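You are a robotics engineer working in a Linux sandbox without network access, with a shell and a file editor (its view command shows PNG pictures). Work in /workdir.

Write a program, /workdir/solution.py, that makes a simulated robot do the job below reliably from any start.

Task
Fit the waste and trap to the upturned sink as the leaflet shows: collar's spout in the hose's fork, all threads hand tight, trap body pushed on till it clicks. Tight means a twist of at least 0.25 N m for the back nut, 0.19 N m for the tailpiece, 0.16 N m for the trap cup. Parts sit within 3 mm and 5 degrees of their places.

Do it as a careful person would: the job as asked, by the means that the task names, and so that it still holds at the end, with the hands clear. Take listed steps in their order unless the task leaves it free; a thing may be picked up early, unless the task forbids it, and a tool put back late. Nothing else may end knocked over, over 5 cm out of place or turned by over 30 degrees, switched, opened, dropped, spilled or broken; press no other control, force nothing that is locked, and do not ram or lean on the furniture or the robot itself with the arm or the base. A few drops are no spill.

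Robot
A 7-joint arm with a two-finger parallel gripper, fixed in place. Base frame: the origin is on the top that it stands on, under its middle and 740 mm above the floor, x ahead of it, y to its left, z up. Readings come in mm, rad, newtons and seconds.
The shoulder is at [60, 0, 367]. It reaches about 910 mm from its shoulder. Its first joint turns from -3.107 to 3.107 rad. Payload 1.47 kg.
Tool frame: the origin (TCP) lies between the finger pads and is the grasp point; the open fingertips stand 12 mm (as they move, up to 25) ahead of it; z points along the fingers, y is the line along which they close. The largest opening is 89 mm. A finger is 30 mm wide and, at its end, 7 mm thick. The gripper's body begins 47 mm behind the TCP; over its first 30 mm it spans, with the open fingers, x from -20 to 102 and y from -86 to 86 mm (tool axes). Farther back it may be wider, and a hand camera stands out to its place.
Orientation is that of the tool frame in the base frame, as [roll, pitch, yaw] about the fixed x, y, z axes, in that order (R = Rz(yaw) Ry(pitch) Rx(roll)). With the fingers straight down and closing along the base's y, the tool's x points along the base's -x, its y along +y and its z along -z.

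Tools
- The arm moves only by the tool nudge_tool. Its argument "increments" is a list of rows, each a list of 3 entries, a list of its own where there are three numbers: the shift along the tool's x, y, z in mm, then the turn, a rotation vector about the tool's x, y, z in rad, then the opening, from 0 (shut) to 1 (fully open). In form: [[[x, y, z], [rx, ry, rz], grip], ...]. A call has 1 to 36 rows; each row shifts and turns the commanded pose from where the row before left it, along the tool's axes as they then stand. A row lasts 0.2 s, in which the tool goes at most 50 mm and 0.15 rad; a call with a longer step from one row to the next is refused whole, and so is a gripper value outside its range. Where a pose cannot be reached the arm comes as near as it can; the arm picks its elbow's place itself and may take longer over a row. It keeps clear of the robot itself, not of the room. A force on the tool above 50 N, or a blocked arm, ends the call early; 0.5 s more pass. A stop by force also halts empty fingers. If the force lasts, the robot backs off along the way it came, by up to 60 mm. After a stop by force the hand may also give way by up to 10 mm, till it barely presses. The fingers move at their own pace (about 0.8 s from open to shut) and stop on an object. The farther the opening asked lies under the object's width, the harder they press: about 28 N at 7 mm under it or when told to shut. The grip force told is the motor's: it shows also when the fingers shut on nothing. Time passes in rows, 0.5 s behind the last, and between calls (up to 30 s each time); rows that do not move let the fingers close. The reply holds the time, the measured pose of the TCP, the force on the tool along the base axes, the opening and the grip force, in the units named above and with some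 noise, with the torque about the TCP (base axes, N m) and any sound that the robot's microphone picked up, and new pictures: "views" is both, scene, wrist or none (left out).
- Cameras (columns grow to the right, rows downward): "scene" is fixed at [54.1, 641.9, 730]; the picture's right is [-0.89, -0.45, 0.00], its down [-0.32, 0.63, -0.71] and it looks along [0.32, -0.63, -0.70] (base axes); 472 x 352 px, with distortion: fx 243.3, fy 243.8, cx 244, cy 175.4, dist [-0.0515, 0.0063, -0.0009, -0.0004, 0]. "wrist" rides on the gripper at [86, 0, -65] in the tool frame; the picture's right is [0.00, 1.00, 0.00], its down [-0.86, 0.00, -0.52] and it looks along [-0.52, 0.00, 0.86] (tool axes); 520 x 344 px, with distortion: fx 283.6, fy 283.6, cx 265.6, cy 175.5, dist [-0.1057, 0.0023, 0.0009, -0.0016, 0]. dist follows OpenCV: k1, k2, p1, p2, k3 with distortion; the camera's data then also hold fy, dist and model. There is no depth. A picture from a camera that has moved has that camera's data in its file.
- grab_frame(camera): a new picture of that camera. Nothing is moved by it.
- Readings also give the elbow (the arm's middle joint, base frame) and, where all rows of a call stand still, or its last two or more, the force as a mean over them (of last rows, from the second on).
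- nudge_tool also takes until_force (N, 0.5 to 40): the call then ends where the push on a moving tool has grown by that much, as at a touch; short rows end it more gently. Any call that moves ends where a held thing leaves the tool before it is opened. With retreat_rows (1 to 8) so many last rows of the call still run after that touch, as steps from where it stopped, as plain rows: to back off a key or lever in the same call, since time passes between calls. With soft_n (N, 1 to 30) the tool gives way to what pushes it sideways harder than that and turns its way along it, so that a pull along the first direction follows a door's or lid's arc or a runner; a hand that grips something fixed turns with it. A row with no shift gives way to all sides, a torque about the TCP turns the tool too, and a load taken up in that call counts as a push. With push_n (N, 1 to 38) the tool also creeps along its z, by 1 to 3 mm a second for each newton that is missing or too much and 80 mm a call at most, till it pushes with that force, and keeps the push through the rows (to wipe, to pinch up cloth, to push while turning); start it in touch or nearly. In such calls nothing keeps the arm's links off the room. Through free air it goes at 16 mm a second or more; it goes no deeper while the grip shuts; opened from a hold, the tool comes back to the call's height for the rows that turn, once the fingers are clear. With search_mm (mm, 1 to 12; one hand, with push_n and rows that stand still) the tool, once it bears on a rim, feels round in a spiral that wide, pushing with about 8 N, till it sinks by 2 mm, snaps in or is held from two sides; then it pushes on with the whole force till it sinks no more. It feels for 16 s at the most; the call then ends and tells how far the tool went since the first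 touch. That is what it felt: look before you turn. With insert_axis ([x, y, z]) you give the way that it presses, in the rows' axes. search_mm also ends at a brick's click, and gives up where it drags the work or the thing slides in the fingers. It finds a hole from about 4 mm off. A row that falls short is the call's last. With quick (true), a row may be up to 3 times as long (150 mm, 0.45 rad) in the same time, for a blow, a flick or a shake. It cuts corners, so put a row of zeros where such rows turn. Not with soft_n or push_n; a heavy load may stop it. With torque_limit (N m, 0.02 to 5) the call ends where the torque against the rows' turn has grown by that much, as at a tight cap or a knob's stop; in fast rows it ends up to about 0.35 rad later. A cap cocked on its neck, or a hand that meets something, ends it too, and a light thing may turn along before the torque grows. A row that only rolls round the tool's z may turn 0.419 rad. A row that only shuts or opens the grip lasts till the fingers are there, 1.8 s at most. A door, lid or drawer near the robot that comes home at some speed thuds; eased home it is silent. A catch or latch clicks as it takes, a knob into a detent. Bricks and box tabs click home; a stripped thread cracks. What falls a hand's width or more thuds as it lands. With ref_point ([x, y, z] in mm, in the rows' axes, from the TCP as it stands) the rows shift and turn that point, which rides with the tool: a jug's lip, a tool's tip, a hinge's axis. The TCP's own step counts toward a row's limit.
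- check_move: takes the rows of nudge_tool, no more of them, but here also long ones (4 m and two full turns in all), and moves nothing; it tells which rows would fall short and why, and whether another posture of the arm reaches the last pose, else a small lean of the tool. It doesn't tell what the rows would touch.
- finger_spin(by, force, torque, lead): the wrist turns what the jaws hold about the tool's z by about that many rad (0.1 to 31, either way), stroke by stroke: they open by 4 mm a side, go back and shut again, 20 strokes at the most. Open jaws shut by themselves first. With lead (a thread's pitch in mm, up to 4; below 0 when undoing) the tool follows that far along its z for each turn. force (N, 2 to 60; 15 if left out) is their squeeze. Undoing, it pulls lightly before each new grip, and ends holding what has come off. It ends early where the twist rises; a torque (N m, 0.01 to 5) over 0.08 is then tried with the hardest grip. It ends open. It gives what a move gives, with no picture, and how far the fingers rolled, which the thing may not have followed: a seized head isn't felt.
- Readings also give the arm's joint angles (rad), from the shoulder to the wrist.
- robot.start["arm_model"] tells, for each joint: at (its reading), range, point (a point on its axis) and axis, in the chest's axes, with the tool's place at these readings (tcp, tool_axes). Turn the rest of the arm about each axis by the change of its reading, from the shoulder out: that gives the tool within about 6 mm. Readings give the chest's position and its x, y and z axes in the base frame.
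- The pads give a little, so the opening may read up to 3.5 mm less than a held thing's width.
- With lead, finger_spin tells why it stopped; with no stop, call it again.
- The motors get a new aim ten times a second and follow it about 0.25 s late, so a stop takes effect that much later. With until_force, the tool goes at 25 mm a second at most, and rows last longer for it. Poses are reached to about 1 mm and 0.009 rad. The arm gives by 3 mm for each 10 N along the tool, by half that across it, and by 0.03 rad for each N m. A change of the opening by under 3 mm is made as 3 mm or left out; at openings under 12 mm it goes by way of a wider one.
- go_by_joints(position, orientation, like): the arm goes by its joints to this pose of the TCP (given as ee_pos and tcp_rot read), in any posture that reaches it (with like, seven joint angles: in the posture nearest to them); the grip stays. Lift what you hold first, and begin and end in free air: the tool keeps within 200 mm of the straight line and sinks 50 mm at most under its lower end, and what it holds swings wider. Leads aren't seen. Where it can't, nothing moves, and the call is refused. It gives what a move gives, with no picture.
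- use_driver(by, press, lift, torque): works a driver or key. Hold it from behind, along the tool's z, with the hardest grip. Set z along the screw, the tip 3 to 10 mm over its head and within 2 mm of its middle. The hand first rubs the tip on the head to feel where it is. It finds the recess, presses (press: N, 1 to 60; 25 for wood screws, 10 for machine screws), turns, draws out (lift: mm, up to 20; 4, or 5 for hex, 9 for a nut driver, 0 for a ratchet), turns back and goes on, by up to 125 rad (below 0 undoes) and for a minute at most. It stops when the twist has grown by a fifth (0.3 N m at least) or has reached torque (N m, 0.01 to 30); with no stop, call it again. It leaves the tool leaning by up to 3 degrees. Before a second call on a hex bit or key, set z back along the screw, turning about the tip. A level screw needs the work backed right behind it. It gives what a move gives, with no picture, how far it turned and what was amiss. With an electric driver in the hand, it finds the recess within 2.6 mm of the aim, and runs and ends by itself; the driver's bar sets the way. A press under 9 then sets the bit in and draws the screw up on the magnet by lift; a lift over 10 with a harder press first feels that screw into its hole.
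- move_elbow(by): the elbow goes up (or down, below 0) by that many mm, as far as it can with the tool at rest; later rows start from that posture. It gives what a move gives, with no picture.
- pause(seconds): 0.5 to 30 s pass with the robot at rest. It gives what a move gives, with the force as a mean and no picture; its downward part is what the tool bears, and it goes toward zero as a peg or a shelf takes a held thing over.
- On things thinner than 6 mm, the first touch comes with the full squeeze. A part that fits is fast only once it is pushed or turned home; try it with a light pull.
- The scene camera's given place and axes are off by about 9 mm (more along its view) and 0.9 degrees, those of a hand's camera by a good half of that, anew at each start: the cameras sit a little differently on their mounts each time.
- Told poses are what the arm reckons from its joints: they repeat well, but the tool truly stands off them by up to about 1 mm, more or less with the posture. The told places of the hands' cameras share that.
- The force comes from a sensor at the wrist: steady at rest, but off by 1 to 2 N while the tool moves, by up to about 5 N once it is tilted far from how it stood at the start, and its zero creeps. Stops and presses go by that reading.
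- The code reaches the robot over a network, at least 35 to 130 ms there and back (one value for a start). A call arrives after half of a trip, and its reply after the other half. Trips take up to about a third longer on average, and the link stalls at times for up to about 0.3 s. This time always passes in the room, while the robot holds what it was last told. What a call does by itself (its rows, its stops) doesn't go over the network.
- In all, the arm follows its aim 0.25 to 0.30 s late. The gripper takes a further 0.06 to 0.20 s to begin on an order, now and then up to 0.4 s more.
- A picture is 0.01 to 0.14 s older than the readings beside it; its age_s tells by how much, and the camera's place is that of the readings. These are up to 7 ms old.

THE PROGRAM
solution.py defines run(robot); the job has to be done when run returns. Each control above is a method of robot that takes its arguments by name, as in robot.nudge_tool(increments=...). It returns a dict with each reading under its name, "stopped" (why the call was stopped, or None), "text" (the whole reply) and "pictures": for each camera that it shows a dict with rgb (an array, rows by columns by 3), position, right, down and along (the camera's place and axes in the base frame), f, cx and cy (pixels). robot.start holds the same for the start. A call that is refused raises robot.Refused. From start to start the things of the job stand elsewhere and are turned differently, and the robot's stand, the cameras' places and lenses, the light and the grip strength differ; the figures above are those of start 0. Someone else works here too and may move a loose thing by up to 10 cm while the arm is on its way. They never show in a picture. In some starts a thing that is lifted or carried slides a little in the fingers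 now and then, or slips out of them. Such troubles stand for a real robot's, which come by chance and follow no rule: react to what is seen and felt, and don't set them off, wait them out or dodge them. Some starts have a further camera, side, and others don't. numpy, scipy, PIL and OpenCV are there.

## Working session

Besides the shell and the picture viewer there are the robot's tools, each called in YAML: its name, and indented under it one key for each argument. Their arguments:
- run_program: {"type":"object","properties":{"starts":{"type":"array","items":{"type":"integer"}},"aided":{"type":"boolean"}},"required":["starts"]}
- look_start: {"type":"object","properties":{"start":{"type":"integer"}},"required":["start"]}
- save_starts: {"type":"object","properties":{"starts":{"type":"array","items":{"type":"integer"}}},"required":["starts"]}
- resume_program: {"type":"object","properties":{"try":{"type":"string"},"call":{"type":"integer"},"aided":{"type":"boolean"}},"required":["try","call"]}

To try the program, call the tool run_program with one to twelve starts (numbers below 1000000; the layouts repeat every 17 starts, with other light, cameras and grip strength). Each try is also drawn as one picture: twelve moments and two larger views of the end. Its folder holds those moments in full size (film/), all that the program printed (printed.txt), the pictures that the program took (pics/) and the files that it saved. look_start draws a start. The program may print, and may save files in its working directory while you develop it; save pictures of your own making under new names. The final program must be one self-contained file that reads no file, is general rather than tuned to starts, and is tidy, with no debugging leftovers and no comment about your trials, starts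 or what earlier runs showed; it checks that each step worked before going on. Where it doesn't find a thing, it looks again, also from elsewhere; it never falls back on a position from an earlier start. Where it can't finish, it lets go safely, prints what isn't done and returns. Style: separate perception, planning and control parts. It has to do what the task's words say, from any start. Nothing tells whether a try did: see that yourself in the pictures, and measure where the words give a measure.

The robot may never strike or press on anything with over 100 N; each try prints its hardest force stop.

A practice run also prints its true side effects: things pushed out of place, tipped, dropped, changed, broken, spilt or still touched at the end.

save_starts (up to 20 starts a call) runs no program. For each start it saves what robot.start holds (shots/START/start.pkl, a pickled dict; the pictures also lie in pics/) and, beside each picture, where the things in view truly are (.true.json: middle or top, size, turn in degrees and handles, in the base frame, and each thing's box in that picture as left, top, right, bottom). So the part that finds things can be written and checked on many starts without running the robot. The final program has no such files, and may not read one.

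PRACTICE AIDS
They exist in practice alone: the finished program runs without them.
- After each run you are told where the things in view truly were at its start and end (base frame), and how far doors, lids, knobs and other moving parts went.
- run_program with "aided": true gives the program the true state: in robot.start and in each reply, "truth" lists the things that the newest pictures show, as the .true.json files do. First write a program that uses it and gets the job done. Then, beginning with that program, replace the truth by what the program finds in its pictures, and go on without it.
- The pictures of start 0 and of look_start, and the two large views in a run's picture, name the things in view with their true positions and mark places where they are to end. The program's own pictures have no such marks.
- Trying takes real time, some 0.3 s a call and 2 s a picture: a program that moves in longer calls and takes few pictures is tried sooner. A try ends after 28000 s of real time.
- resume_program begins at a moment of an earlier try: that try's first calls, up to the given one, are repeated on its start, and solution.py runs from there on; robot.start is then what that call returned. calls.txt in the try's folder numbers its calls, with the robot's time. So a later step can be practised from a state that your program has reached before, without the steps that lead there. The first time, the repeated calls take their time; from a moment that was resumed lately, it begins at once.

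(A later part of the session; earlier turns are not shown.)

```bash
cd /workdir; cat src/g_grasps.py src/h_control.py
```

```text
Hold = namedtuple('Hold', 'point width bites leans cost sides', defaults=[0, (0,)])
LEANS = tuple(range(0, 181, 15))
WALL_WIDTH, WALL = 11.5, (-22.9, 22.9)

# Where each part may be held: a point on an axis, the width there, how far the fingertips may reach
# past that point, how far the tool may lean off the axis (degrees), how unsteady the hold is, and how far
# beside the axis the tool stands to pinch a ring's wall. A part is fitted in its first hold; the others only
# get it out of awkward places. The seal is too soft for a grip across it.
HOLDS = {
    SEAL: [Hold((0, 0, 4), WALL_WIDTH, (2.5, 1), LEANS[:1], 0, WALL),
           Hold((0, 0, 4), WALL_WIDTH, (2.5, 0), LEANS[:3], 1, WALL)],
    COLLAR: [Hold((0, 0, 11), 57, (7, 2), LEANS[:7]), Hold((0, 0, 16), WALL_WIDTH, (4,), LEANS[:2], 1, WALL)],
    WASHER: [Hold((0, 0, 2), 57, (3.5, 2, 1), LEANS[:7]), Hold((0, 0, 2), WALL_WIDTH, (3, 1), LEANS[:3], 1, WALL)],
    NUT: [Hold((0, 0, 7), 56.5, (4, 1), LEANS[:7]), Hold((0, 0, 8), WALL_WIDTH, (3,), LEANS[:2], 1, WALL)],
    TAILPIECE: [Hold((0, 0, 48), 39, (12, 6), LEANS[:9]), Hold((0, 0, 8), 54.5, (8, 4), LEANS[3:], 1)],
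    BODY: [Hold((0, 0, 50), 57, (14,), LEANS[:1]), Hold((0, 0, 75), 48.5, (10, 7), LEANS[3:9]),
           Hold((OUTLET, 0, 75), 40, (10, 7), LEANS[:9], 0.7), Hold((0, 0, 3), 51, (10, 7), LEANS[5:10], 3)],
    DIP_TUBE: [Hold((0, 0, 62), 25, (9, 4, 2), LEANS[:8])],
    CUP: [Hold((0, 0, 32), 57.5, (13, 6), LEANS[:9]), Hold((0, 0, 12), 57.5, (10, 4), LEANS[3:], 1)],
}
REVERSIBLE = (SEAL, WASHER, NUT, DIP_TUBE)
FASTENED = (NUT, TAILPIECE, BODY, CUP)
HOVER, LIFT, ENTRY_GAP = 75.0, 90.0, 22.0

# pose: the tool in the part's frame; final: whether the part can be fitted in this grasp
Grasp = namedtuple('Grasp', 'pose width final cost')
# pose: where the part goes; rise: how far above it the part is brought first; spot: the resting spot, if it is one;
# detour: a cost for the further grasps that it takes from there
Place = namedtuple('Place', 'pose rise spot detour', defaults=[None, 0])


def opening_for(width):
    """The opening with which the fingers go around, and let go of, a thing of that width."""
    return max(width + 11, 27)


def hold_pose(hold, heading, lean=0.0, side=0.0, bite=None):
    ahead = (hold.bites[0] if bite is None else bite) - fingertip(hold.width)
    return shift(hold.point) @ tool_down(heading) @ shift(Y * side) @ turn((X if side else Y) * lean) @ shift(Z * ahead)


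@lru_cache(maxsize=None)
def grasps_on(part):
    """All grasps of the part in which the hand touches it with the pads alone."""
    grasps = []
    for hold in HOLDS[part]:
        leans = np.radians(sorted({sign * lean for lean in hold.leans for sign in (-1, 1)}))
        options = []
        for heading, lean, side, bite in product(np.radians(np.arange(0, 360, 15)), leans, hold.sides, hold.bites):
            final = hold is HOLDS[part][0] and (lean == 0 or part not in FASTENED)
            shallow = hold.bites.index(bite) * (2.0 if part is BODY else 0.7)
            cost = hold.cost + shallow + min(0.5 * abs(lean), 0.6) + 0.3 * (lean != 0) + 4 * (not final)
            options.append(Grasp(hold_pose(hold, heading, lean, side, bite), hold.width, final, cost))
        poses, balls = np.array([grasp.pose for grasp in options]), hand_balls(opening_for(hold.width))
        gaps = np.min([ball_clearance(poses @ shift(-Z * back), balls, [part.solid(np.eye(4))])
                       for back in (0, 15, 30)], axis=0)
        grasps += [grasp for grasp, gap in zip(options, gaps) if gap > 2.5]
    return grasps


def carried_balls(part, grasp):
    """Balls that cover the hand and the part in it."""
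    return np.vstack([hand_balls(grasp.width), np.c_[apply(inverse(grasp.pose), part.inside[:40]), np.full(40, 4)]])


def headings(pose, count):
    return [shift(pose[:3, 3]) @ turn(Z * angle) @ make_pose(pose[:3, :3])
            for angle in np.linspace(0, 2 * np.pi, count, endpoint=False)]


def resting_poses(part, grasp):
    """How a held part may be set down about the origin, each with its detour: upright, lying or upside down."""
    if part is BODY:
        turns = [(X * np.pi / 2, 3), (-X * np.pi / 2, 3)]
    else:
        turns = [(grasp.pose[:3, 1] * quarters * np.pi / 2, 5 * abs(quarters)) for quarters in (0, 1, -1, 2)]
    for rotvec, detour in turns if part.height > 30 else turns[:1]:
        pose = turn(rotvec) @ shift(-part.centre)
        yield shift(-Z * apply(pose, part.hull)[:, 2].min()) @ pose, detour


class Bench:
    """What is known of the bench: where the sink, the loose parts and the fitted parts are."""

    def __init__(self, sink):
        self.sink, self.loose, self.fitted = sink, {}, {}
        self.posture, self.spots = None, list(RESTING_SPOTS)
        self.seen_leaflet = None

    @property
    def leaflet(self):
        return self.seen_leaflet or Solid(self.sink, LEAFLET_ZONE)

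    def fixtures(self):
        return [Solid(self.sink, STEEL + CLAMPS + WOODWORK + WALLS), Solid(np.eye(4), ROBOT_STAND), self.leaflet]

    def parts(self, without=None):
        return [part.solid(pose) for part, pose in {**self.loose, **self.fitted}.items() if part is not without]

    def solids(self, without=None):
        return self.fixtures() + self.parts(without)

    def blockers(self, part):
        """What may hide the part from the camera."""
        return [Solid(self.sink, SIGHT_BLOCKERS), Solid(np.eye(4), ROBOT_STAND)] + self.parts(part)

    def entry(self, part):
        """The middle of the rim that the part has to go over or into."""
        host = {BODY: TAILPIECE, DIP_TUBE: BODY, CUP: BODY}.get(part)
        return apply(self.fitted[host], Z * host.height) if host else apply(self.sink, Z * WASTE_TOP)

    def seat(self, part):
        return make_pose(self.sink[:3, :3], (*self.entry(part)[:2], part.seat))

    def on_stack(self, part, pose):
        """Whether the part stands about upright over the waste."""
        return np.linalg.norm(pose[:2, 3] - self.entry(part)[:2]) < 15 and abs(pose[2, 2]) > 0.9

    def lift(self, part, pose):
        """How far the part stands above its seat."""
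        return part.middle(pose)[2] - part.centre[2] - part.seat

    def is_seated(self, part, pose):
        seat = self.seat(part)
        turned = np.arccos(min(abs(pose[2, 2]), 1)) if part.round else np.linalg.norm(rotvec_of(inverse(seat) @ pose))
        return np.linalg.norm(part.middle(pose) - part.middle(seat)) < 3 and turned < np.radians(4.5)

    def is_threaded_on(self, part, pose, margin):
        """Whether the part stands on its thread, no higher than the margin above the thread's start."""
        return part in TWISTS and self.on_stack(part, pose) and self.lift(part, pose) < STAND_OFF[part] + margin

    def places(self, part, grasp):
        """Where the part may go: onto the stack, or else to a free spot where the hand can take it anew.

        The nut and the trap body can also wait on the stack, turned any way.
        """
        places, final = [], grasp.final
        if final or part in (NUT, BODY):
            pose = shift(Z * STAND_OFF.get(part, 0)) @ self.seat(part)
            rise = self.entry(part)[2] + ENTRY_GAP - pose[2, 3]
            places += [Place(option, rise) for option in headings(pose, 1 if final and not part.round else 24)]
        for spot in [] if final else self.spots:
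            pose = shift(apply(self.sink, spot))
            if distance_to(self.parts(part), pose[:3, 3] + 20 * Z, 90.0) > 75:
                places += [Place(option @ resting, 40, spot, detour + 1 + (spot[2] < SINK_TOP))
                           for resting, detour in resting_poses(part, grasp) for option in headings(pose, 12)]
        return places


def plan_station(bench):
    """A posture above the waste from which the tool, pointing down, reaches the whole height of the stack."""
    stops = [(bench.sink @ shift(Z * height) @ tool_down(np.pi / 2))[None] for height in (300, 165, 430)]
    postures, _ = solve_route([np.vstack([stop, stop @ turn(Z * np.pi)]) for stop in stops])
    return postures[0, strain(postures, bench.fixtures()).argmin()] if postures.size else None


def plan_orbit(bench, point, rolls):
    """Postures like the station's with the tool pointing down at the point, and its last joint at each roll."""
    tool = tool_poses(bench.posture[None])
    tool[0, :3, 3] = point
    joints = solve_joints(tool, bench.posture)[0][0]
    return [np.r_[joints[:6], roll] for roll in rolls]


Placing = namedtuple('Placing', 'place joints cost')


def plan_placing(bench, part, grasp):
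    """The best place for a part held in that grasp, with the posture above it; None if there is none."""
    places = [place for place in bench.places(part, grasp) if (place.pose @ grasp.pose)[2, 2] < 0.3]
    if not places:
        return None
    tools = np.array([place.pose @ grasp.pose for place in places])
    above = np.array([shift(Z * place.rise) for place in places]) @ tools
    lowest = np.array([shift(Z * (8 if place.spot else 3)) for place in places]) @ tools
    solids, balls = bench.solids(part), hand_balls(opening_for(grasp.width))
    way = [lowest, lowest @ shift(-30 * Z), tools @ shift(-HOVER * Z), (tools + above) / 2]
    gaps = np.min([ball_clearance(step, balls, solids) for step in way], axis=0)
    free = np.flatnonzero(gaps > 1)
    postures, routes = solve_route([above[free], tools[free], tools[free] @ shift(-HOVER * Z)])
    if not len(routes):
        return None
    chosen, joints = free[routes], postures[0]
    detours = np.array([place.detour for place in places])
    costs = strain(postures, solids) + (detours + ramp(gaps, 12, 0) + 0.5 * (1 + tools[:, 2, 2]))[chosen]
    costs += 0.2 * np.abs(joints[:, 6] + 2.4) if grasp.final and part in TWISTS else 0.03 * np.abs(joints[:, 6])
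    costs += grasp.final * ramp(np.abs(joints[:, 2] - bench.posture[2]), 0.3, 0.6)
    best = costs.argmin()
    return Placing(places[chosen[best]], joints[best], costs[best]) if np.isfinite(costs[best]) else None


Picking = namedtuple('Picking', 'pose grasp joints cost')


def plan_picking(bench, part, pose, tried):
    """The best grasp of a loose part, with the posture from which to go down to it; None if there is none.

    Tool poses like those already tried in vain come last.
    """
    options = [(option, grasp) for option in [pose] + [pose @ part.flip] * (part in REVERSIBLE)
               for grasp in grasps_on(part) if (option @ grasp.pose)[2, 2] < -0.15]
    if not options:
        return None
    tools = np.array([option @ grasp.pose for option, grasp in options])
    widths = np.array([grasp.width for _, grasp in options])
    solids, gaps = bench.solids(part), np.zeros(len(options))
    for width in set(widths):
        some, balls = tools[widths == width], hand_balls(opening_for(width))
        way = [some @ shift(-Z * back) for back in (0, 12, 35, HOVER)] + [shift(Z * up) @ some for up in (20, 55)]
        gaps[widths == width] = np.min([ball_clearance(step, balls, solids) for step in way], axis=0)
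    costs = np.array([grasp.cost for _, grasp in options]) + 1.5 * ramp(gaps, 7, 0) + 0.7 * (1 + tools[:, 2, 2])
    for tool in tried:
        costs += 2 * ramp(np.linalg.norm(rotvec_of(inverse(tool) @ tools), axis=1), 0.8, 0)
    wrists = apply(tools, [-250 * Z])[:, 0] - JOINT_POINTS[0]
    free = np.flatnonzero((gaps > 0.2) & (np.linalg.norm(wrists, axis=1) < 730))
    free = free[np.argsort(costs[free])[:250]]
    postures, routes = solve_route([tools[free] @ shift(-Z * HOVER), tools[free], shift(Z * LIFT) @ tools[free]])
    if not len(routes):
        return None
    costs = costs[free[routes]] + strain(postures, solids)
    best, placings = Picking(None, None, None, np.inf), {}
    for solution in np.argsort(costs):
        if costs[solution] >= best.cost or len(placings) > 20:
            break
        option, grasp = options[free[routes[solution]]]
        key = tuple(np.round(grasp.pose[2] if part.round else grasp.pose.ravel(), 2))
        if key not in placings:
            placings[key] = plan_placing(bench, part, grasp)
        if placings[key] and costs[solution] + placings[key].cost < best.cost:
            best = Picking(option, grasp, postures[0, solution], costs[solution] + placings[key].cost)
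    return best if best.grasp else None


# ======================================================================================
# Control
# ======================================================================================

class Setback(Exception):
    """A step did not go as planned, and can be tried again."""


class NoWay(Setback):
    """The arm cannot get to a posture without coming too near to something."""


class Arm:
    """The robot's controls in terms of poses, with the newest readings."""

    def __init__(self, robot):
        self.robot, self.reading = robot, robot.start
        self.asked_opening, self.clicked, self.cargo = FULLY_OPEN, False, None
        self.told_mount = self.mount = inverse(self.pose) @ told_place(robot.start['pictures']['wrist'])

    @property
    def pose(self):
        return make_pose(Rotation.from_euler('xyz', self.reading['tcp_rot']).as_matrix(), self.reading['ee_pos'])

    @property
    def joints(self):
        return np.array(self.reading['joint angles'], float)

    @property
    def opening(self):
        return float(self.reading['width'])

    def row(self, offset=(0, 0, 0), rotvec=(0, 0, 0)):
        return [[float(v) for v in offset], [float(v) for v in rotvec], float(self.asked_opening / FULLY_OPEN)]

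    def call(self, control, **arguments):
        """Works a control; tells whether something stopped it."""
        try:
            self.reading = getattr(self.robot, control)(**arguments)
        except self.robot.Refused as refusal:
            raise Setback(f'{control} was refused: {refusal}')
        sounds = ' '.join(line for line in self.reading['text'].split('\n') if 'heard' in line)
        self.clicked |= 'snap' in sounds or 'click' in sounds
        return bool(self.reading['stopped'])

    def nudge(self, rows, views='none', **options):
        return any(self.call('nudge_tool', increments=rows[first:first + 36], views=views, **options)
                   for first in range(0, len(rows), 36))

    def move(self, target, step=25.0, **options):
        """A straight move of the tool; tells whether something stopped it."""
        relative = inverse(self.pose) @ target
        offset, rotvec = relative[:3, 3], rotvec_of(relative)
        count = int(np.ceil(max(np.linalg.norm(offset) / step, np.linalg.norm(rotvec) / 0.12, 1)))
        rows = [self.row(offset @ turn(rotvec * i / count)[:3, :3] / count, rotvec / count) for i in range(count)]
        return self.nudge(rows, **options)

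    def go(self, target):
        """A straight move through free air, which has to arrive."""
        self.move(target, 20.0)
        if self.off(target) > 0.25:
            self.move(target)
        if self.off(target) > 2:
            raise Setback(f'the tool did not get where it was sent ({self.reading["stopped"]})')

    def off(self, target):
        relative = inverse(target) @ self.pose
        return np.linalg.norm(relative[:3, 3]) + 30 * np.linalg.norm(rotvec_of(relative))

    def feel(self, target, force, step=3.0):
        """A slow straight move that ends at a touch; tells how far short of the target it ended."""
        self.move(target, step, until_force=force)
        return np.linalg.norm(self.pose[:3, 3] - target[:3, 3])

    def feel_down(self, depth, force, step=2.0):
        return self.feel(shift(-Z * depth) @ self.pose, force, step)

    def feel_for_hole(self, force):
        """Feels around on a rim till the held part sinks in."""
        self.nudge([self.row()], push_n=force, search_mm=4, insert_axis=(-Z @ self.pose[:3, :3]).tolist())

    def back_off(self, offset):
        """Moves the tool by an offset in the base frame, as far as it goes freely; tells whether that is all the way."""
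        return self.feel(shift(offset) @ self.pose, 12, 4.0) < 5

    def set_opening(self, opening):
        self.asked_opening = float(np.clip(opening, 0, FULLY_OPEN))
        self.nudge([self.row()])

    def swing_to(self, joints):
        """A joint move in short legs, so that the arm keeps to the planned line. A refused leg is gone straight."""
        count = int(np.ceil(np.max(np.abs(joints - self.joints) / [0.7, 0.6, 0.8, 0.8, 1.5, 1.2, 3.2])))
        legs = np.linspace(self.joints, joints, count + 1)[1:]
        for leg, pose in zip(legs, tool_poses(legs)):
            try:
                stopped = self.call('go_by_joints', position=pose[:3, 3].tolist(), like=leg.tolist(),
                                    orientation=Rotation.from_matrix(pose[:3, :3]).as_euler('xyz').tolist())
            except Setback:
                stopped = self.move(pose)
            if stopped:
                raise Setback(f'the arm was stopped on its way ({self.reading["stopped"]})')

    def glide_along(self, line):
        """A slow move along a line of postures, so that a part that slips out is not flung away."""
        count = int(np.max(np.abs(line[-1] - line[0]) / [0.25, 0.25, 0.4, 0.4, 0.5, 0.5, 1.5])) + 1
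        legs = line[np.linspace(0, len(line) - 1, count + 1).round().astype(int)[1:]]
        for leg, pose, stray in zip(legs, tool_poses(legs), [0.35] * (count - 1) + [0.12]):
            if self.move(pose, 20.0):
                raise Setback(f'the arm was stopped on its way ({self.reading["stopped"]})')
            if np.abs(leg - self.joints).max() > stray:
                self.swing_to(leg)

    def travel(self, joints, solids):
        """Goes to a posture by a way that keeps the arm, the hand and what it holds clear of the solids."""
        carrying = self.cargo is not None
        lines = plan_path(self.joints, joints, self.cargo if carrying else hand_balls(FULLY_OPEN), solids, carrying)
        if lines is None:
            raise NoWay('there is no free way for the arm')
        for line in lines:
            if carrying:
                self.glide_along(line)
            else:
                self.swing_to(line[-1])

    def look(self):
        self.nudge([self.row()], views='wrist')
        return View(self.reading['pictures']['wrist'], self.mount, self.pose, self.opening)

    def roll_to(self, angle):
        """Turns the empty hand about its axis till the last joint reads that angle."""
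        count = int(abs(angle - self.joints[6]) / 0.4) + 1
        self.nudge([self.row(rotvec=Z * (angle - self.joints[6]) / count)] * count)

    def turn_part(self, grasp, angle, push):
        """Turns the held part clockwise about its own axis, pressing it on."""
        count = int(angle / 0.14)
        step = inverse(grasp.pose) @ turn(-Z * angle / count) @ grasp.pose
        return self.nudge([self.row(step[:3, 3], rotvec_of(step))] * count, push_n=push, torque_limit=0.3)

    def twist(self):
        """The torque with which the hand turns what it holds clockwise, as the median of a few readings."""
        readings = []
        for _ in range(3):
            self.nudge([self.row()])
            readings.append(-self.pose[:3, 2] @ self.reading['torque'])
        return np.median(readings)
```

```bash
cd /workdir; cat src/i_scout.py src/j_fitter.py; cat dev/tail_dbg.py
```

```text
# ======================================================================================
# The job
# ======================================================================================

SURE, LIKELY = 0.1, 0.04
SEARCH_ORDER = [BODY, TAILPIECE, COLLAR, CUP, NUT, WASHER, SEAL, DIP_TUBE]
# Where a lost part is sought in turn, in the sink's frame with x toward the part's own board.
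HAUNTS = np.array([(0, 0, 100), (350, -20, 30), (200, 220, 30), (500, 150, 30), (520, -100, 30), (-350, -20, 30),
                   (-200, 220, 30), (-120, -180, 60), (150, -180, 60), (-520, 50, 30), (0, 0, 100), (300, 20, 30)])


class Scout:
    """Takes the hand camera to where things can be seen, and keeps the bench's record."""

    def __init__(self, arm):
        self.arm, self.bench, self.bare_sink = arm, None, []
        self.rng = np.random.default_rng(0)

    def look_from(self, postures, solids):
        views = []
        for joints in postures:
            self.arm.travel(joints, solids)
            views.append(self.arm.look())
        return views

    def look_at(self, targets, distance, apart):
        solids = self.bench.solids() + [Solid(self.bench.sink, [UNSEEN])]
        views = []
        for joints in plan_views(targets, distance, self.arm.joints, solids, apart):
            with suppress(NoWay):
                views += self.look_from([joints], solids)
        return self.coloured(views)

    def coloured(self, views):
        for view in views:
            read_colours(view, self.bench.sink, self.bench.leaflet)
        return views

    def sink_guesses(self):
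        """Where the sink may be, by the scene camera, and then by the hand camera looking around."""
        yield from match_sink(View(self.arm.robot.start['pictures']['scene']))
        for heading in (0.5, -0.5, 1.2):
            lookout = turn(Z * heading) @ shift((380, 0, 480)) @ tool_down(np.pi)
            self.arm.swing_to(solve_joints(lookout[None])[0][0])
            yield from match_sink(self.arm.look())[:1]

    def find_sink(self):
        for guess in self.sink_guesses():
            try:
                return self.measure_sink(guess)
            except Setback as setback:
                print(f'looking for the sink: {setback}')
        raise Setback('the sink was not found')

    def measure_sink(self, guess):
        """Measures the sink and the camera's mount: from afar, then turning the hand right above the waste."""
        arm, self.bench = self.arm, Bench(guess)
        arm.mount = arm.told_mount
        views = self.look_at([apply(guess, (-20, 0, 150))], 330, 0.6)
        if not views:
            raise Setback('the camera cannot be brought there')
        self.bench.sink, weights = match_sink(views[0])[0], [0.3]
        for height, rolls in ((None, ()), (110, (-2.1, 0, 2.1)), (45, (2.4, 0.8, -0.8, -2.4))):
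            if rolls:
                self.bench.posture = plan_station(self.bench)
                if self.bench.posture is None:
                    raise Setback('it is out of reach')
                postures = plan_orbit(self.bench, apply(self.bench.sink, Z * (WASTE_TOP + height)), rolls)
                views += self.look_from(postures, self.bench.solids())
                weights += [1 if height < 50 else 0.5] * len(rolls)
            self.bench.sink, arm.mount, shares = calibrate(views, weights, self.bench.sink, arm.told_mount, arm.mount)
            if np.median(shares) < 0.6:
                raise Setback('its waste and pad are not where they should be')

    def search(self, parts, views, middle, reach, height=120):
        """Records those of the parts that show in the views within reach of the middle, below that height."""
        bench = self.bench
        region = grid_points(middle * (1, 1, 0) - (reach, reach, -2), middle * (1, 1, 0) + (reach, reach, height), 6.0)
        region = region[(np.abs(heights_above(bench.sink, region) - 40) < 45) & within_reach(region)]
        region = region[distance_to([bench.leaflet, Solid(np.eye(4), ROBOT_STAND)], region) > 5]
        for part in parts:
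            bench.loose.pop(part, None)
        for solid in bench.parts():
            discount(views, solid)
        for least in (0.15, LIKELY):
            for part in [part for part in SEARCH_ORDER if part in parts and part not in bench.loose]:
                sighting = best_fit(part, rough_poses(part, views, region, bench.sink, self.rng), views, bench.blockers(part))
                if sighting.score > least:
                    bench.loose[part] = sighting.pose
                    discount(views, part.solid(sighting.pose))

    def survey(self, parts, middle):
        """Looks over the part of the bench around a point, and for the leaflet if it has not been seen yet."""
        bench = self.bench
        corners = np.array([(-60, -80, 0), (60, -80, 0), (60, 80, 0), (-60, 80, 0)]) @ bench.sink[:3, :3].T
        views = self.look_at(middle + corners, 390, 0.45)
        if bench.seen_leaflet is None:
            bench.seen_leaflet = locate_leaflet(views + self.coloured([view for _, view in self.bare_sink]), bench.sink)
        if len(views) > 1:
            self.search(parts, self.coloured(views), middle, 300)

    def survey_sink(self, parts):
        """Looks for parts on and around the steel, by what has changed since the pictures of the bare sink."""
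        views = self.look_from([joints for joints, _ in self.bare_sink], self.bench.solids())
        for view, (_, before) in zip(views, self.bare_sink):
            read_colours(view, self.bench.sink, self.bench.leaflet, before)
        self.search(parts, views, self.bench.sink[:3, 3], 270, 350)

    def survey_bench(self):
        """Takes pictures of the bare sink, and finds the parts around both boards."""
        solids = self.bench.solids() + [Solid(self.bench.sink, [UNSEEN, FULL_STACK])]
        postures = plan_views(apply(self.bench.sink, [(0, 0, 100)] * 3), 400, self.arm.joints, solids)
        self.bare_sink = list(zip(postures, self.look_from(postures, solids)))
        for parts, side in ((TRAP_PARTS, 1), (WASTE_PARTS, -1)):
            self.survey(parts, apply(self.bench.sink, (350 * side, -20, 30)))

    def examine(self, part):
        """Measures a part from close by, where it was last seen or near there; tells whether it shows."""
        bench, pose = self.bench, self.bench.loose[part]
        views = next(filter(None, (self.look_at([part.middle(pose)] * 2, distance, 0.7) for distance in (215, 270, 340))), [])
        if not views:
            return False
        blockers, level = bench.blockers(part), on_sink_top(part, pose)
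        sighting, least = best_fit(part, [pose], views, blockers), SURE
        if level is not None and not bench.on_stack(part, level):
            standing = best_fit(part, [level], views, blockers, LEVEL)
            sighting, least = standing if standing.score > sighting.score - 0.02 else sighting, LIKELY
        if sighting.score > least:
            bench.loose[part] = sighting.pose
        else:
            self.search([part], views, part.middle(pose), 150)
        if part not in bench.loose or apart(part, bench.loose[part], pose) > 25:
            return False
        if part is CUP:
            bench.loose[part] = right_way_up(part, bench.loose[part], views, blockers)
        return True

    def inspect(self, part):
        """Measures a part on the stack from two sides; tells whether it shows there."""
        bench, pose = self.bench, self.bench.loose[part]
        top = max(bench.entry(part)[2], part.seat + bench.lift(part, pose) + part.height)
        rolls = np.array([1.57, -1.57]) * (1 if self.arm.joints[6] > 0 else -1)
        views = self.look_from(plan_orbit(bench, (*bench.entry(part)[:2], top + 50), rolls), bench.solids())
        sighting = best_fit(part, [pose], views, bench.blockers(part), Slack(np.eye(3), (2, 2, 3), (0.03, 0.03, 0.1)))
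        if sighting.score < SURE:
            lifts = np.arange(0, bench.entry(part)[2] - part.seat + 12, 6) - bench.lift(part, pose)
            sighting = best_fit(part, [shift(Z * lift) @ pose for lift in lifts], views, bench.blockers(part))
        if sighting.score > SURE:
            bench.loose[part] = sighting.pose
        return sighting.score > SURE

    def find(self, part, hint=None):
        """The pose of a loose part, or None. It is sought where it was last seen, on its board, and all over the bench."""
        bench = self.bench
        if self.confirm(part):
            return bench.loose[part]
        company, side = (TRAP_PARTS, 1) if part in TRAP_PARTS else (WASTE_PARTS, -1)
        haunts = [hint] * (hint is not None) + list(apply(bench.sink, HAUNTS * (side, 1, 1)))
        for middle in haunts:
            missing = [other for other in company if other not in {**bench.fitted, **bench.loose}]
            if heights_above(bench.sink, middle * (1, 1, 0)) < -100:
                self.survey_sink(missing)
            else:
                self.survey(missing, middle)
            if self.confirm(part):
                return bench.loose[part]
        return None

    def confirm(self, part):
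        """Whether a close look bears out the part's recorded pose, or one nearby. If not, the record is dropped."""
        bench = self.bench
        for _ in range(3):
            if part not in bench.loose:
                break
            if bench.on_stack(part, bench.loose[part]) and self.inspect(part) or self.examine(part):
                return True
        bench.loose.pop(part, None)
        return False

    def recheck(self, part, pose):
        """The part's pose as seen from where the hand hovers over it."""
        views = self.coloured([self.arm.look()])
        sighting = best_fit(part, [pose], views, self.bench.blockers(part), Slack(np.eye(3), (2, 2, 1), (0.03,) * 3))
        if sighting.score < LIKELY or apart(part, sighting.pose, pose) > 6:
            raise Setback('it has moved')
        return sighting.pose

    def in_hand(self, part, grasp):
        """The grasp as it really is: the part may have slid and tilted between the pads."""
        view, tool = self.arm.look(), self.arm.pose
        pinched = grasp.width == WALL_WIDTH
        slack = Slack(tool[:3, :3], (5, 2 if pinched else 0.7, 5), (0.1 if pinched else 0.02, 0.2, 0.1))
        blockers, pad = self.bench.blockers(part), Z * (fingertip(grasp.width) - 8)
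        sighting = best_fit(part, [tool @ inverse(grasp.pose)], [view], blockers, slack)
        if sighting.score < 0.18:
            down = unit(-tool[2, :3] * (1, 0, 1))
            ways = [Z] if down[2] > 0.97 else [Z, down]
            slides = [X * 5, X * -5, X * 0] + [way * length for way in ways for length in (5, 10, 15, 20, 26)]
            tilts = [Y * -0.25, Y * 0, Y * 0.25] + [X * -0.3, X * 0.3] * pinched
            slips = [shift(pad + slide) @ turn(tilt) @ shift(-pad) for slide, tilt in product(slides, tilts)]
            slipped = best_fit(part, [tool @ slip @ inverse(grasp.pose) for slip in slips], [view], blockers, slack)
            sighting = slipped if slipped.score > sighting.score + 0.03 else sighting
        if sighting.score < LIKELY:
            raise Setback('it does not show between the fingers')
        return grasp._replace(pose=inverse(sighting.pose) @ tool)


# part, grasp: what the hand holds, and how; tool, joints, pose: where it was taken
Load = namedtuple('Load', 'part grasp tool joints pose')


class Fitter:
    """Takes the parts one by one and fits them."""

    def __init__(self, arm, scout):
        self.arm, self.scout, self.bench = arm, scout, scout.bench
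        self.load, self.fastened = None, set()

    def fit(self, part):
        """Works on a part till it is seen in its seat, trying again after setbacks; tells whether it is done."""
        bench, tried, hint, spun = self.bench, [], None, False
        for _ in range(14):
            try:
                pose = self.scout.find(part, hint)
                if pose is None:
                    print(f'{part.name}: it is nowhere to be seen')
                    return False
                if bench.is_seated(part, pose) and (part in self.fastened or part not in FASTENED):
                    bench.fitted[part] = bench.loose.pop(part)
                    return True
                hint = part.middle(pose)
                spun = bench.is_threaded_on(part, pose, -1.5 if spun else 2)
                if spun:
                    self.arm.travel(plan_orbit(bench, hint + Z * (part.height / 2 + 40), [0])[0], bench.solids())
                    self.screw_down(part, bench.lift(part, pose))
                else:
                    self.pick(part, pose, tried)
                    self.put()
            except Exception as trouble:
                print(f'{part.name}: {trouble}')
                hint = self.recover(hint)
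        return False

    def record(self, load):
        self.load, self.arm.cargo = load, load and carried_balls(load.part, load.grasp)

    def held_pose(self):
        return self.arm.pose @ inverse(self.load.grasp.pose)

    def lift(self):
        return self.bench.lift(self.load.part, self.held_pose())

    def check_grip(self, width):
        if abs(self.arm.opening - width) > 4:
            raise Setback(f'the fingers hold {self.arm.opening:.0f} mm, not {width:.0f}')

    def grip(self, width):
        self.arm.set_opening(width - 14)
        self.check_grip(width)

    def check_load(self):
        """Checks that the part is still held, and measures how."""
        part, grasp = self.load[:2]
        self.check_grip(grasp.width)
        self.record(self.load._replace(grasp=self.scout.in_hand(part, grasp)))

    def pick(self, part, pose, tried):
        """Takes the part and lifts it."""
        arm, picking = self.arm, plan_picking(self.bench, part, pose, tried)
        if picking is None:
            raise Setback('the hand cannot get at it')
        grasp = picking.grasp
        tried.append(picking.pose @ grasp.pose)
        arm.travel(picking.joints, self.bench.solids())
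        arm.set_opening(opening_for(grasp.width))
        pose = self.bench.loose[part] = self.scout.recheck(part, picking.pose)
        arm.go(pose @ grasp.pose @ shift(-45 * Z))
        if arm.feel(pose @ grasp.pose, 5) > 3:
            raise Setback('the fingers met something on the way down')
        self.grip(grasp.width)
        self.record(Load(part, grasp, arm.pose, arm.joints, self.bench.loose.pop(part)))
        if not arm.back_off(25 * Z):
            raise Setback('it does not come free')
        arm.move(shift(Z * (LIFT - 25)) @ arm.pose, 15)
        self.check_load()
        if len(tried) < 4 and apart(part, self.held_pose(), arm.pose @ inverse(grasp.pose)) > 12:
            raise Setback('it has slid in the fingers')

    def put(self):
        """Brings the held part to its place, and fastens it there if it is held for that."""
        part, grasp = self.load[:2]
        placing = plan_placing(self.bench, part, grasp)
        if placing is None:
            raise Setback('it cannot be put down as it is held')
        self.arm.travel(placing.joints, self.bench.solids())
        self.arm.clicked = False
        self.lower(placing.place)
        if grasp.final and part in TWISTS:
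            self.start_thread()
            lift = self.lift()
            self.let_go(self.held_pose())
            self.screw_down(part, lift)
            return
        if grasp.final and part is BODY:
            self.align()
            self.push_home()
        self.let_go(self.bench.seat(part) if grasp.final and part in (SEAL, BODY) else self.held_pose())
        self.withdraw()

    def let_go(self, pose=None):
        """Opens the fingers, and records where the held part is left."""
        if self.load and pose is not None:
            self.bench.loose[self.load.part] = pose
        self.arm.set_opening(opening_for(self.load.grasp.width if self.load else self.arm.opening))
        self.record(None)

    def withdraw(self):
        arm = self.arm
        arm.back_off(-30 * arm.pose[:3, 2])
        arm.move(arm.pose @ shift(-Z * (HOVER - 30)))

    def lower(self, place):
        """Lowers the held part by touch till it rests in place, or on the start of its thread or catch."""
        arm, margin = self.arm, 15 if place.spot else 3

        def gap():
            self.check_grip(self.load.grasp.width)
            return self.held_pose()[2, 3] - place.pose[2, 3]

        for _ in range(1 if place.spot else 3):
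            self.check_load()
            arm.go(shift(Z * (place.rise - 12)) @ place.pose @ self.load.grasp.pose)
            for force, around in [(4, False)] + [(7, False), (8, True), (6, False)] * (not place.spot):
                if around:
                    arm.feel_for_hole(force)
                else:
                    arm.feel_down(gap() + 6, force)
                if gap() < margin:
                    return
            arm.back_off(Z * (place.rise - gap()))
        if place.spot:
            self.bench.spots.remove(place.spot)
        raise Setback('it does not go into its place')

    def align(self):
        """Turns the held part about its axis till it is seen to face as in its seat."""
        for _ in range(4):
            self.check_load()
            pose = self.held_pose()
            angle = rotvec_of(self.bench.seat(self.load.part) @ inverse(pose))[2]
            if abs(angle) < 0.025:
                return
            self.arm.move(shift(pose[:3, 3]) @ turn(Z * angle) @ shift(-pose[:3, 3]) @ self.arm.pose)
        raise Setback('it does not turn the right way')

    def push_home(self):
        """Pushes the trap body onto the tailpiece till it clicks."""
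        for force in (36, 40):
            self.arm.feel_down(16, force, 1.5)
            if self.arm.clicked:
                self.fastened.add(BODY)
                return
        raise Setback('it did not click')

    def start_thread(self):
        """Turns the part as it is held, and checks that the thread draws it on."""
        before, angle = self.lift(), min(5.0, 2.7 - self.arm.joints[6])
        self.arm.turn_part(self.load.grasp, angle, 4)
        if before - self.lift() < 0.4 * PITCH * angle / (2 * np.pi):
            raise Setback('its thread does not take')

    def screw_down(self, part, lift):
        """Takes a part that stands on its thread, so far above its seat, squarely, spins it down and tightens it."""
        arm, hold, seat = self.arm, HOLDS[part][0], self.bench.seat(part)
        arm.set_opening(opening_for(hold.width))
        tool = shift(seat[:3, 3] + Z * lift) @ hold_pose(hold, np.arctan2(arm.pose[1, 0], arm.pose[0, 0]))
        arm.go(shift(Z * (arm.pose[2, 3] - tool[2, 3])) @ tool)
        if arm.feel(tool, 5) > 3:
            raise Setback('the fingers met something on the way down')
        for _ in range(5):
            if arm.call('finger_spin', by=12, force=15, torque=0.12, lead=PITCH) or 'twist' in arm.reading['text']:
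                break
        self.bench.loose[part] = seat
        self.tighten(hold.width, TWISTS[part])
        self.fastened.add(part)
        self.let_go()
        self.withdraw()

    def tighten(self, width, wanted):
        """Turns the part in small steps till the wrist feels the wanted twist."""
        arm = self.arm
        for _ in range(3):
            arm.set_opening(opening_for(width))
            arm.roll_to(-1.0)
            rest = arm.twist()
            self.grip(width)
            twist = 0
            while arm.joints[6] < 2.0:
                angle = 0.04 if twist > 0.08 else 0.12
                arm.nudge([arm.row(Z * PITCH * angle / (2 * np.pi), Z * angle)])
                twist = arm.twist() - rest
                if twist > wanted:
                    return
        raise Setback('it does not come tight')

    def put_back(self):
        """Leaves the held part where it was taken, or where it is if it does not come away from there."""
        arm, load = self.arm, self.load
        if arm.off(load.tool) > 10 and arm.back_off(25 * Z):
            arm.travel(solve_joints((shift(45 * Z) @ load.tool)[None], load.joints)[0][0], self.bench.solids())
            arm.feel(shift(-3 * Z) @ load.tool, 4, 2.0)
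            self.let_go(load.pose)
        else:
            self.let_go(self.held_pose())

    def recover(self, hint):
        """Frees the hand after a setback; returns where the part should be sought."""
        arm = self.arm
        try:
            arm.set_opening(arm.asked_opening)
            if self.load and arm.opening < max(self.load.grasp.width - 11, 4):
                part, pose = self.load.part, self.held_pose()
                hint = part.middle(pose) * (1, 1, 0) + 60 * Z
                self.let_go(shift(-Z * self.lift()) @ pose if self.bench.on_stack(part, pose) else None)
            elif self.load:
                self.put_back()
            else:
                self.let_go()
            self.withdraw()
        except Setback as setback:
            print(f'freeing the hand: {setback}')
        return hint


def run(robot):
    arm = Arm(robot)
    scout, left = Scout(arm), WASTE_PARTS + TRAP_PARTS
    try:
        scout.find_sink()
        scout.survey_bench()
        fitter = Fitter(arm, scout)
        while left and fitter.fit(left[0]):
            print(f'{left.pop(0).name}: fitted')
    except Exception as trouble:
        print(trouble)
    print('not done: ' + ', '.join(part.name for part in left) if left else 'The waste and trap are fitted.')
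import pickle,time,traceback
np.set_printoptions(precision=1,suppress=True,linewidth=200)
LOG=open('log.txt','w'); SHOTS=[]; G={}
def log(*a): print('%5.0f'%G['arm'].reading['clock'] if 'arm' in G else '',*a,file=LOG,flush=True)
def _terr(part,pose):
    t={t['name']:t for t in G.get('truth') or []}.get(part.name)
    if not t or pose is None: return ''
    tilt=np.degrees(angle_between(pose[:3,2],Z)); tt=t['tilt']
    if part in REVERSIBLE: tilt,tt=min(tilt,180-tilt),min(tt,180-tt)
    return 'err %s tilt %.1f/%s'%(part.middle(pose)-t['centre'],tilt,tt)+('' if part.round else ' yaw %.1f/%s'%(np.degrees(np.arctan2(pose[1,0],pose[0,0])),t['yaw']))+' true %s'%t['centre']
_call=Arm.call
def call(self,control,**k):
    G['arm']=self; G['n']=G.get('n',0)+1
    try: r=_call(self,control,**k)
    except Setback as e: log('   #%d REFUSED'%G['n'],e,self.joints.round(2).tolist(),np.round(k.get('like',0),2).tolist()); raise
    L=self.reading
    if L.get('truth'): G['truth']=list({t['name']:t for t in (G.get('truth') or [])+L['truth']}.values())
    keep=[l for l in L['text'].split('\n') if not l.startswith(('clock','ee_pos','tcp_rot','ft_force','torque:','width','gripper_force','joint','elbow','chest','mean force','wrist','scene','stops so far'))]
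    o={a:b for a,b in k.items() if a not in('increments','views','position','orientation','like','insert_axis')}
    if o or keep and any(keep) and k.get('views')!='wrist': log('   #%d'%G['n'],control,o,np.array(L['ee_pos']),'F',L['ft_force'],'T',L['torque'],'w',L['width'],'|'.join(keep).replace('the force on the tool changed by as much as was asked; the commanded pose now lies on the row\'s line, as far along as the tool got','TOUCH')[:260])
    return r
Arm.call=call
_look=Arm.look
def look(self):
    v=_look(self); v.n=len(SHOTS); p=dict(self.reading['pictures']['wrist']); p['rgb']=None
    SHOTS.append(dict(call=G['n'],png=cv2.imencode('.png',v.rgb.astype(np.uint8))[1],pic=p,tool=v.tool,w=v.opening,mount=self.mount,truth=self.reading.get('truth'))); return v
Arm.look=look
FITS=[]
_best=best_fit
def best_fit(part,guesses,views,blockers,slack=LOOSE):
    import sys
    t=time.time(); s=_best(part,guesses,views,blockers,slack); who=sys._getframe(1).f_code.co_name
    log('  %d:%s'%(len(FITS),sys._getframe(2).f_code.co_name if who=='search' else who)+'+'*(who=='search'),part.name,'%.2f'%s.score,_terr(part,s.pose),'(%d guesses, %.1fs)'%(len(guesses),time.time()-t) if len(guesses)!=1 else 'moved %s %s'%((part.middle(s.pose)-part.middle(guesses[0]))@slack.axes,np.degrees(rotvec_of(s.pose@inverse(guesses[0]))@slack.axes)))
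    FITS.append(dict(by=sys._getframe(2).f_code.co_name,who=who,col=bool(views and views[0].shares),part=part.name,pose=s.pose,score=s.score,guess=guesses[0] if len(guesses) else None,views=[v.n for v in views],slack=tuple(slack),sink=G['scout'].bench.sink,others={p.name:q for p,q in {**G['scout'].bench.loose,**G['scout'].bench.fitted}.items()})); return s
_cal=calibrate
def calibrate(*a):
    r=_cal(*a); d=inverse(a[3])@r[1]; log('cal',r[0][:2,3].round(2).tolist(),'%.2f'%np.degrees(rotvec_of(r[0]))[2],d[:3,3],np.degrees(rotvec_of(d)).round(2).tolist(),np.round(r[2],2).tolist()); return r
_pp=plan_picking
def plan_picking(bench,part,pose,tried):
    t=time.time(); k=_pp(bench,part,pose,tried)
    log('PICK #%d'%G['n'],part.name,k and 'final %s w %s gc %.1f lean %.0f tilt %.0f cost %.1f'%(k.grasp.final,k.grasp.width,k.grasp.cost,np.degrees(angle_between(k.grasp.pose[:3,2],-Z)),np.degrees(angle_between((k.pose@k.grasp.pose)[:3,2],-Z)),k.cost),k and k.joints,'%.1fs'%(time.time()-t)); return k
_pl=plan_placing
def plan_placing(bench,part,grasp):
    import sys
    k=_pl(bench,part,grasp)
    if sys._getframe(1).f_code.co_name=='put': log('PLACE #%d'%G['n'],k and (k.place.spot,k.joints,round(k.cost,1)))
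    return k
_si=Scout.__init__
def si(self,arm): G['scout']=self; _si(self,arm)
Scout.__init__=si
_tw=Arm.twist
def tw(self):
    r=_tw(self); log('   twist %.3f j7 %.2f'%(r,self.joints[6]),'F',self.reading['ft_force']); return r
Arm.twist=tw
_print=print
def print(*a,**k):
    _print(*a,**k)
    if 'file' not in k: log('>>>',*a)
    import sys
    if 'file' not in k and sys.exc_info()[0] not in (None,Setback): log(traceback.format_exc())
_run=run
def run(robot):
    t=time.time()
    try: _run(robot)
    except BaseException: _print(traceback.format_exc()[-500:]); log(traceback.format_exc())
    _print('calls',G['n'],'pics',len(SHOTS),'clock %.0f real %.0f'%(G['arm'].reading['clock'],time.time()-t))
    pickle.dump(dict(shots=SHOTS,fits=FITS),open('dbg.pkl','wb'))
```

run_program:
  starts: [12,46,20,30,25,48]
  aided: true

```text
start 12: the program ran to its end; ended at 1056 s after 501 calls; force stops 0; side effects: none; picture: runs/040_start12/film.png
truly, at the start (base frame, mm): waste seal middle [60.0, -365.0, 30.0], turned 0.0 degrees; overflow collar middle [-37.0, -433.0, 29.0], turned 8.0 degrees; fibre washer middle [60.0, -455.0, 28.0], turned 0.0 degrees; dip tube middle [729.0, -459.0, 54.0], turned 61.0 degrees; back nut middle [-5.0, -280.0, 25.0], turned -43.0 degrees; tailpiece middle [-115.0, -295.0, 33.0], turned -31.0 degrees; trap body middle [714.0, -298.0, 43.0], turned 19.0 degrees; trap cup middle [658.0, -449.0, 44.0], turned -103.0 degrees
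truly, at the end (base frame, mm): waste seal middle [360.0, -339.0, 142.0], turned 35.0 degrees; overflow collar middle [373.0, -340.0, 157.0], turned -2.0 degrees; back nut middle [360.0, -340.0, 179.0], turned -139.0 degrees; tailpiece middle [360.0, -340.0, 221.0], turned -140.0 degrees; trap body middle [395.0, -341.0, 276.0], turned -1.0 degrees; trap cup middle [360.0, -340.0, 317.0], turned 105.0 degrees
waste seal: fitted
overflow collar: fitted
fibre washer: fitted
back nut: fitted
tailpiece: fitted
trap body: fitted
dip tube: fitted
trap cup: fitted
The waste and trap are fitted.
calls 501 pics 86 clock 1056 real 700

start 46: the program ran to its end; ended at 326 s after 176 calls; force stops 0; side effects: none; picture: runs/040_start46/film.png
truly, at the start (base frame, mm): waste seal middle [60.0, -365.0, 30.0], turned 0.0 degrees; overflow collar middle [-37.0, -433.0, 29.0], turned 8.0 degrees; fibre washer middle [60.0, -455.0, 28.0], turned 0.0 degrees; dip tube middle [729.0, -459.0, 54.0], turned 61.0 degrees; back nut middle [-5.0, -280.0, 25.0], turned -43.0 degrees; tailpiece middle [-115.0, -295.0, 33.0], turned -31.0 degrees; trap body middle [714.0, -298.0, 43.0], turned 19.0 degrees; trap cup middle [658.0, -449.0, 44.0], turned -103.0 degrees
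truly, at the end (base frame, mm): waste seal middle [360.0, -340.0, 150.0], turned 36.0 degrees; overflow collar middle [-37.0, -433.0, 29.0], turned 8.0 degrees; fibre washer middle [60.0, -455.0, 28.0], turned 0.0 degrees; dip tube middle [729.0, -459.0, 54.0], turned 61.0 degrees; back nut middle [-5.0, -280.0, 25.0], turned -43.0 degrees; tailpiece middle [-115.0, -295.0, 33.0], turned -31.0 degrees; trap body middle [714.0, -298.0, 43.0], turned 19.0 degrees; trap cup middle [658.0, -449.0, 44.0], turned -103.0 degrees
waste seal: the hand cannot get at it
waste seal: the hand cannot get at it
waste seal: the hand cannot get at it
waste seal: the hand cannot get at it
waste seal: the hand cannot get at it
waste seal: the hand cannot get at it
waste seal: the hand cannot get at it
waste seal: the hand cannot get at it
waste seal: the hand cannot get at it
waste seal: the hand cannot get at it
waste seal: the hand cannot get at it
waste seal: the hand cannot get at it
waste seal: the hand cannot get at it
not done: waste seal, overflow collar, fibre washer, back nut, tailpiece, trap body, dip tube, trap cup
calls 176 pics 50 clock 326 real 245

start 20: the program ran to its end; ended at 1057 s after 449 calls; force stops 0; side effects: none; picture: runs/040_start20/film.png
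truly, at the start (base frame, mm): waste seal middle [366.0, -178.0, 27.0], turned 88.0 degrees; overflow collar middle [419.0, -331.0, 11.0], turned -110.0 degrees; fibre washer middle [443.0, -181.0, 25.0], turned 91.0 degrees; dip tube middle [403.0, 541.0, 54.0], turned -176.0 degrees; back nut middle [267.0, -162.0, 25.0], turned 28.0 degrees; tailpiece middle [272.0, -317.0, 41.0], turned -42.0 degrees; trap body middle [453.0, 422.0, 42.0], turned -80.0 degrees; trap cup middle [298.0, 509.0, 44.0], turned 170.0 degrees
truly, at the end (base frame, mm): overflow collar middle [340.0, 172.0, 157.0], turned 89.0 degrees; fibre washer middle [341.0, 159.0, 170.0], turned 50.0 degrees; back nut middle [340.0, 160.0, 179.0], turned -32.0 degrees; tailpiece middle [340.0, 160.0, 221.0], turned -31.0 degrees; trap body middle [340.0, 195.0, 276.0], turned 90.0 degrees; trap cup middle [340.0, 160.0, 317.0], turned 149.0 degrees
waste seal: fitted
overflow collar: fitted
fibre washer: fitted
back nut: fitted
tailpiece: fitted
trap body: fitted
dip tube: fitted
trap cup: fitted
The waste and trap are fitted.
calls 449 pics 82 clock 1057 real 714

start 30: the program ran to its end; ended at 1217 s after 565 calls; force stops 1, the hardest at 50 N; side effects: none; picture: runs/040_start30/film.png
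truly, at the start (base frame, mm): waste seal middle [276.0, -133.0, 22.0], turned 79.0 degrees; overflow collar middle [482.0, -276.0, 11.0], turned -58.0 degrees; fibre washer middle [455.0, -90.0, 28.0], turned 90.0 degrees; dip tube middle [311.0, 429.0, 36.0], turned 139.0 degrees; back nut middle [383.0, -268.0, 7.0], turned -49.0 degrees; tailpiece middle [203.0, -303.0, 24.0], turned 160.0 degrees; trap body middle [406.0, 637.0, 43.0], turned 15.0 degrees; trap cup middle [434.0, 522.0, 44.0], turned 41.0 degrees
truly, at the end (base frame, mm): waste seal middle [339.0, 209.0, 142.0], turned -116.0 degrees; overflow collar middle [340.0, 224.0, 157.0], turned 88.0 degrees; fibre washer middle [340.0, 210.0, 170.0], turned 157.0 degrees; back nut middle [340.0, 210.0, 179.0], turned 73.0 degrees; tailpiece middle [340.0, 210.0, 221.0], turned 105.0 degrees; trap body middle [339.0, 245.0, 276.0], turned 91.0 degrees; trap cup middle [340.0, 210.0, 317.0], turned -165.0 degrees
waste seal: fitted
overflow collar: fitted
fibre washer: fitted
back nut: the arm was stopped on its way (stopped in row 5: the held thing left the tool; the commanded pose is now the measured one)
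back nut: fitted
tailpiece: fitted
trap body: fitted
dip tube: fitted
trap cup: fitted
The waste and trap are fitted.
calls 565 pics 94 clock 1217 real 776

start 25: the program ran to its end; ended at 999 s after 492 calls; force stops 0; side effects: none; picture: runs/040_start25/film.png
truly, at the start (base frame, mm): waste seal middle [355.0, 47.0, 27.0], turned 88.0 degrees; overflow collar middle [397.0, -110.0, 11.0], turned 22.0 degrees; fibre washer middle [455.0, 60.0, 28.0], turned 90.0 degrees; dip tube middle [423.0, 699.0, 54.0], turned -90.0 degrees; back nut middle [265.0, 101.0, 25.0], turned 72.0 degrees; tailpiece middle [292.0, -78.0, 51.0], turned 146.0 degrees; trap body middle [448.0, 626.0, 41.0], turned 2.0 degrees; trap cup middle [210.0, 608.0, 34.0], turned -156.0 degrees
truly, at the end (base frame, mm): waste seal middle [340.0, 360.0, 142.0], turned 159.0 degrees; overflow collar middle [340.0, 373.0, 157.0], turned 88.0 degrees; fibre washer middle [340.0, 360.0, 170.0], turned 128.0 degrees; back nut middle [340.0, 360.0, 179.0], turned -152.0 degrees; tailpiece middle [340.0, 360.0, 221.0], turned -138.0 degrees; trap body middle [340.0, 395.0, 276.0], turned 90.0 degrees; trap cup middle [340.0, 360.0, 317.0], turned -35.0 degrees
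waste seal: fitted
overflow collar: fitted
fibre washer: fitted
back nut: fitted
tailpiece: fitted
trap body: fitted
dip tube: fitted
trap cup: fitted
The waste and trap are fitted.
calls 492 pics 81 clock 999 real 628

start 48: the program ran to its end; ended at 1157 s after 558 calls; force stops 1, the hardest at 50 N; side effects: none; picture: runs/040_start48/film.png
truly, at the start (base frame, mm): waste seal middle [320.0, 96.0, 30.0], turned 91.0 degrees; overflow collar middle [385.0, -18.0, 29.0], turned -58.0 degrees; fibre washer middle [396.0, 95.0, 24.0], turned 92.0 degrees; dip tube middle [143.0, 628.0, 36.0], turned -8.0 degrees; back nut middle [211.0, 123.0, 25.0], turned 91.0 degrees; tailpiece middle [194.0, 27.0, 51.0], turned 56.0 degrees; trap body middle [229.0, 693.0, 43.0], turned -2.0 degrees; trap cup middle [428.0, 641.0, 44.0], turned 138.0 degrees
truly, at the end (base frame, mm): waste seal middle [290.0, 409.0, 142.0], turned -152.0 degrees; overflow collar middle [289.0, 423.0, 157.0], turned 88.0 degrees; fibre washer middle [290.0, 410.0, 170.0], turned 122.0 degrees; back nut middle [290.0, 410.0, 179.0], turned 116.0 degrees; tailpiece middle [290.0, 410.0, 221.0], turned -63.0 degrees; trap body middle [290.0, 445.0, 276.0], turned 90.0 degrees; trap cup middle [290.0, 410.0, 317.0], turned -41.0 degrees
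waste seal: the hand cannot get at it
waste seal: the fingers hold 0 mm, not 12
waste seal: fitted
overflow collar: fitted
fibre washer: the fingers hold 41 mm, not 57
fibre washer: fitted
back nut: fitted
tailpiece: fitted
trap body: fitted
dip tube: fitted
trap cup: fitted
The waste and trap are fitted.
calls 558 pics 101 clock 1157 real 728
```

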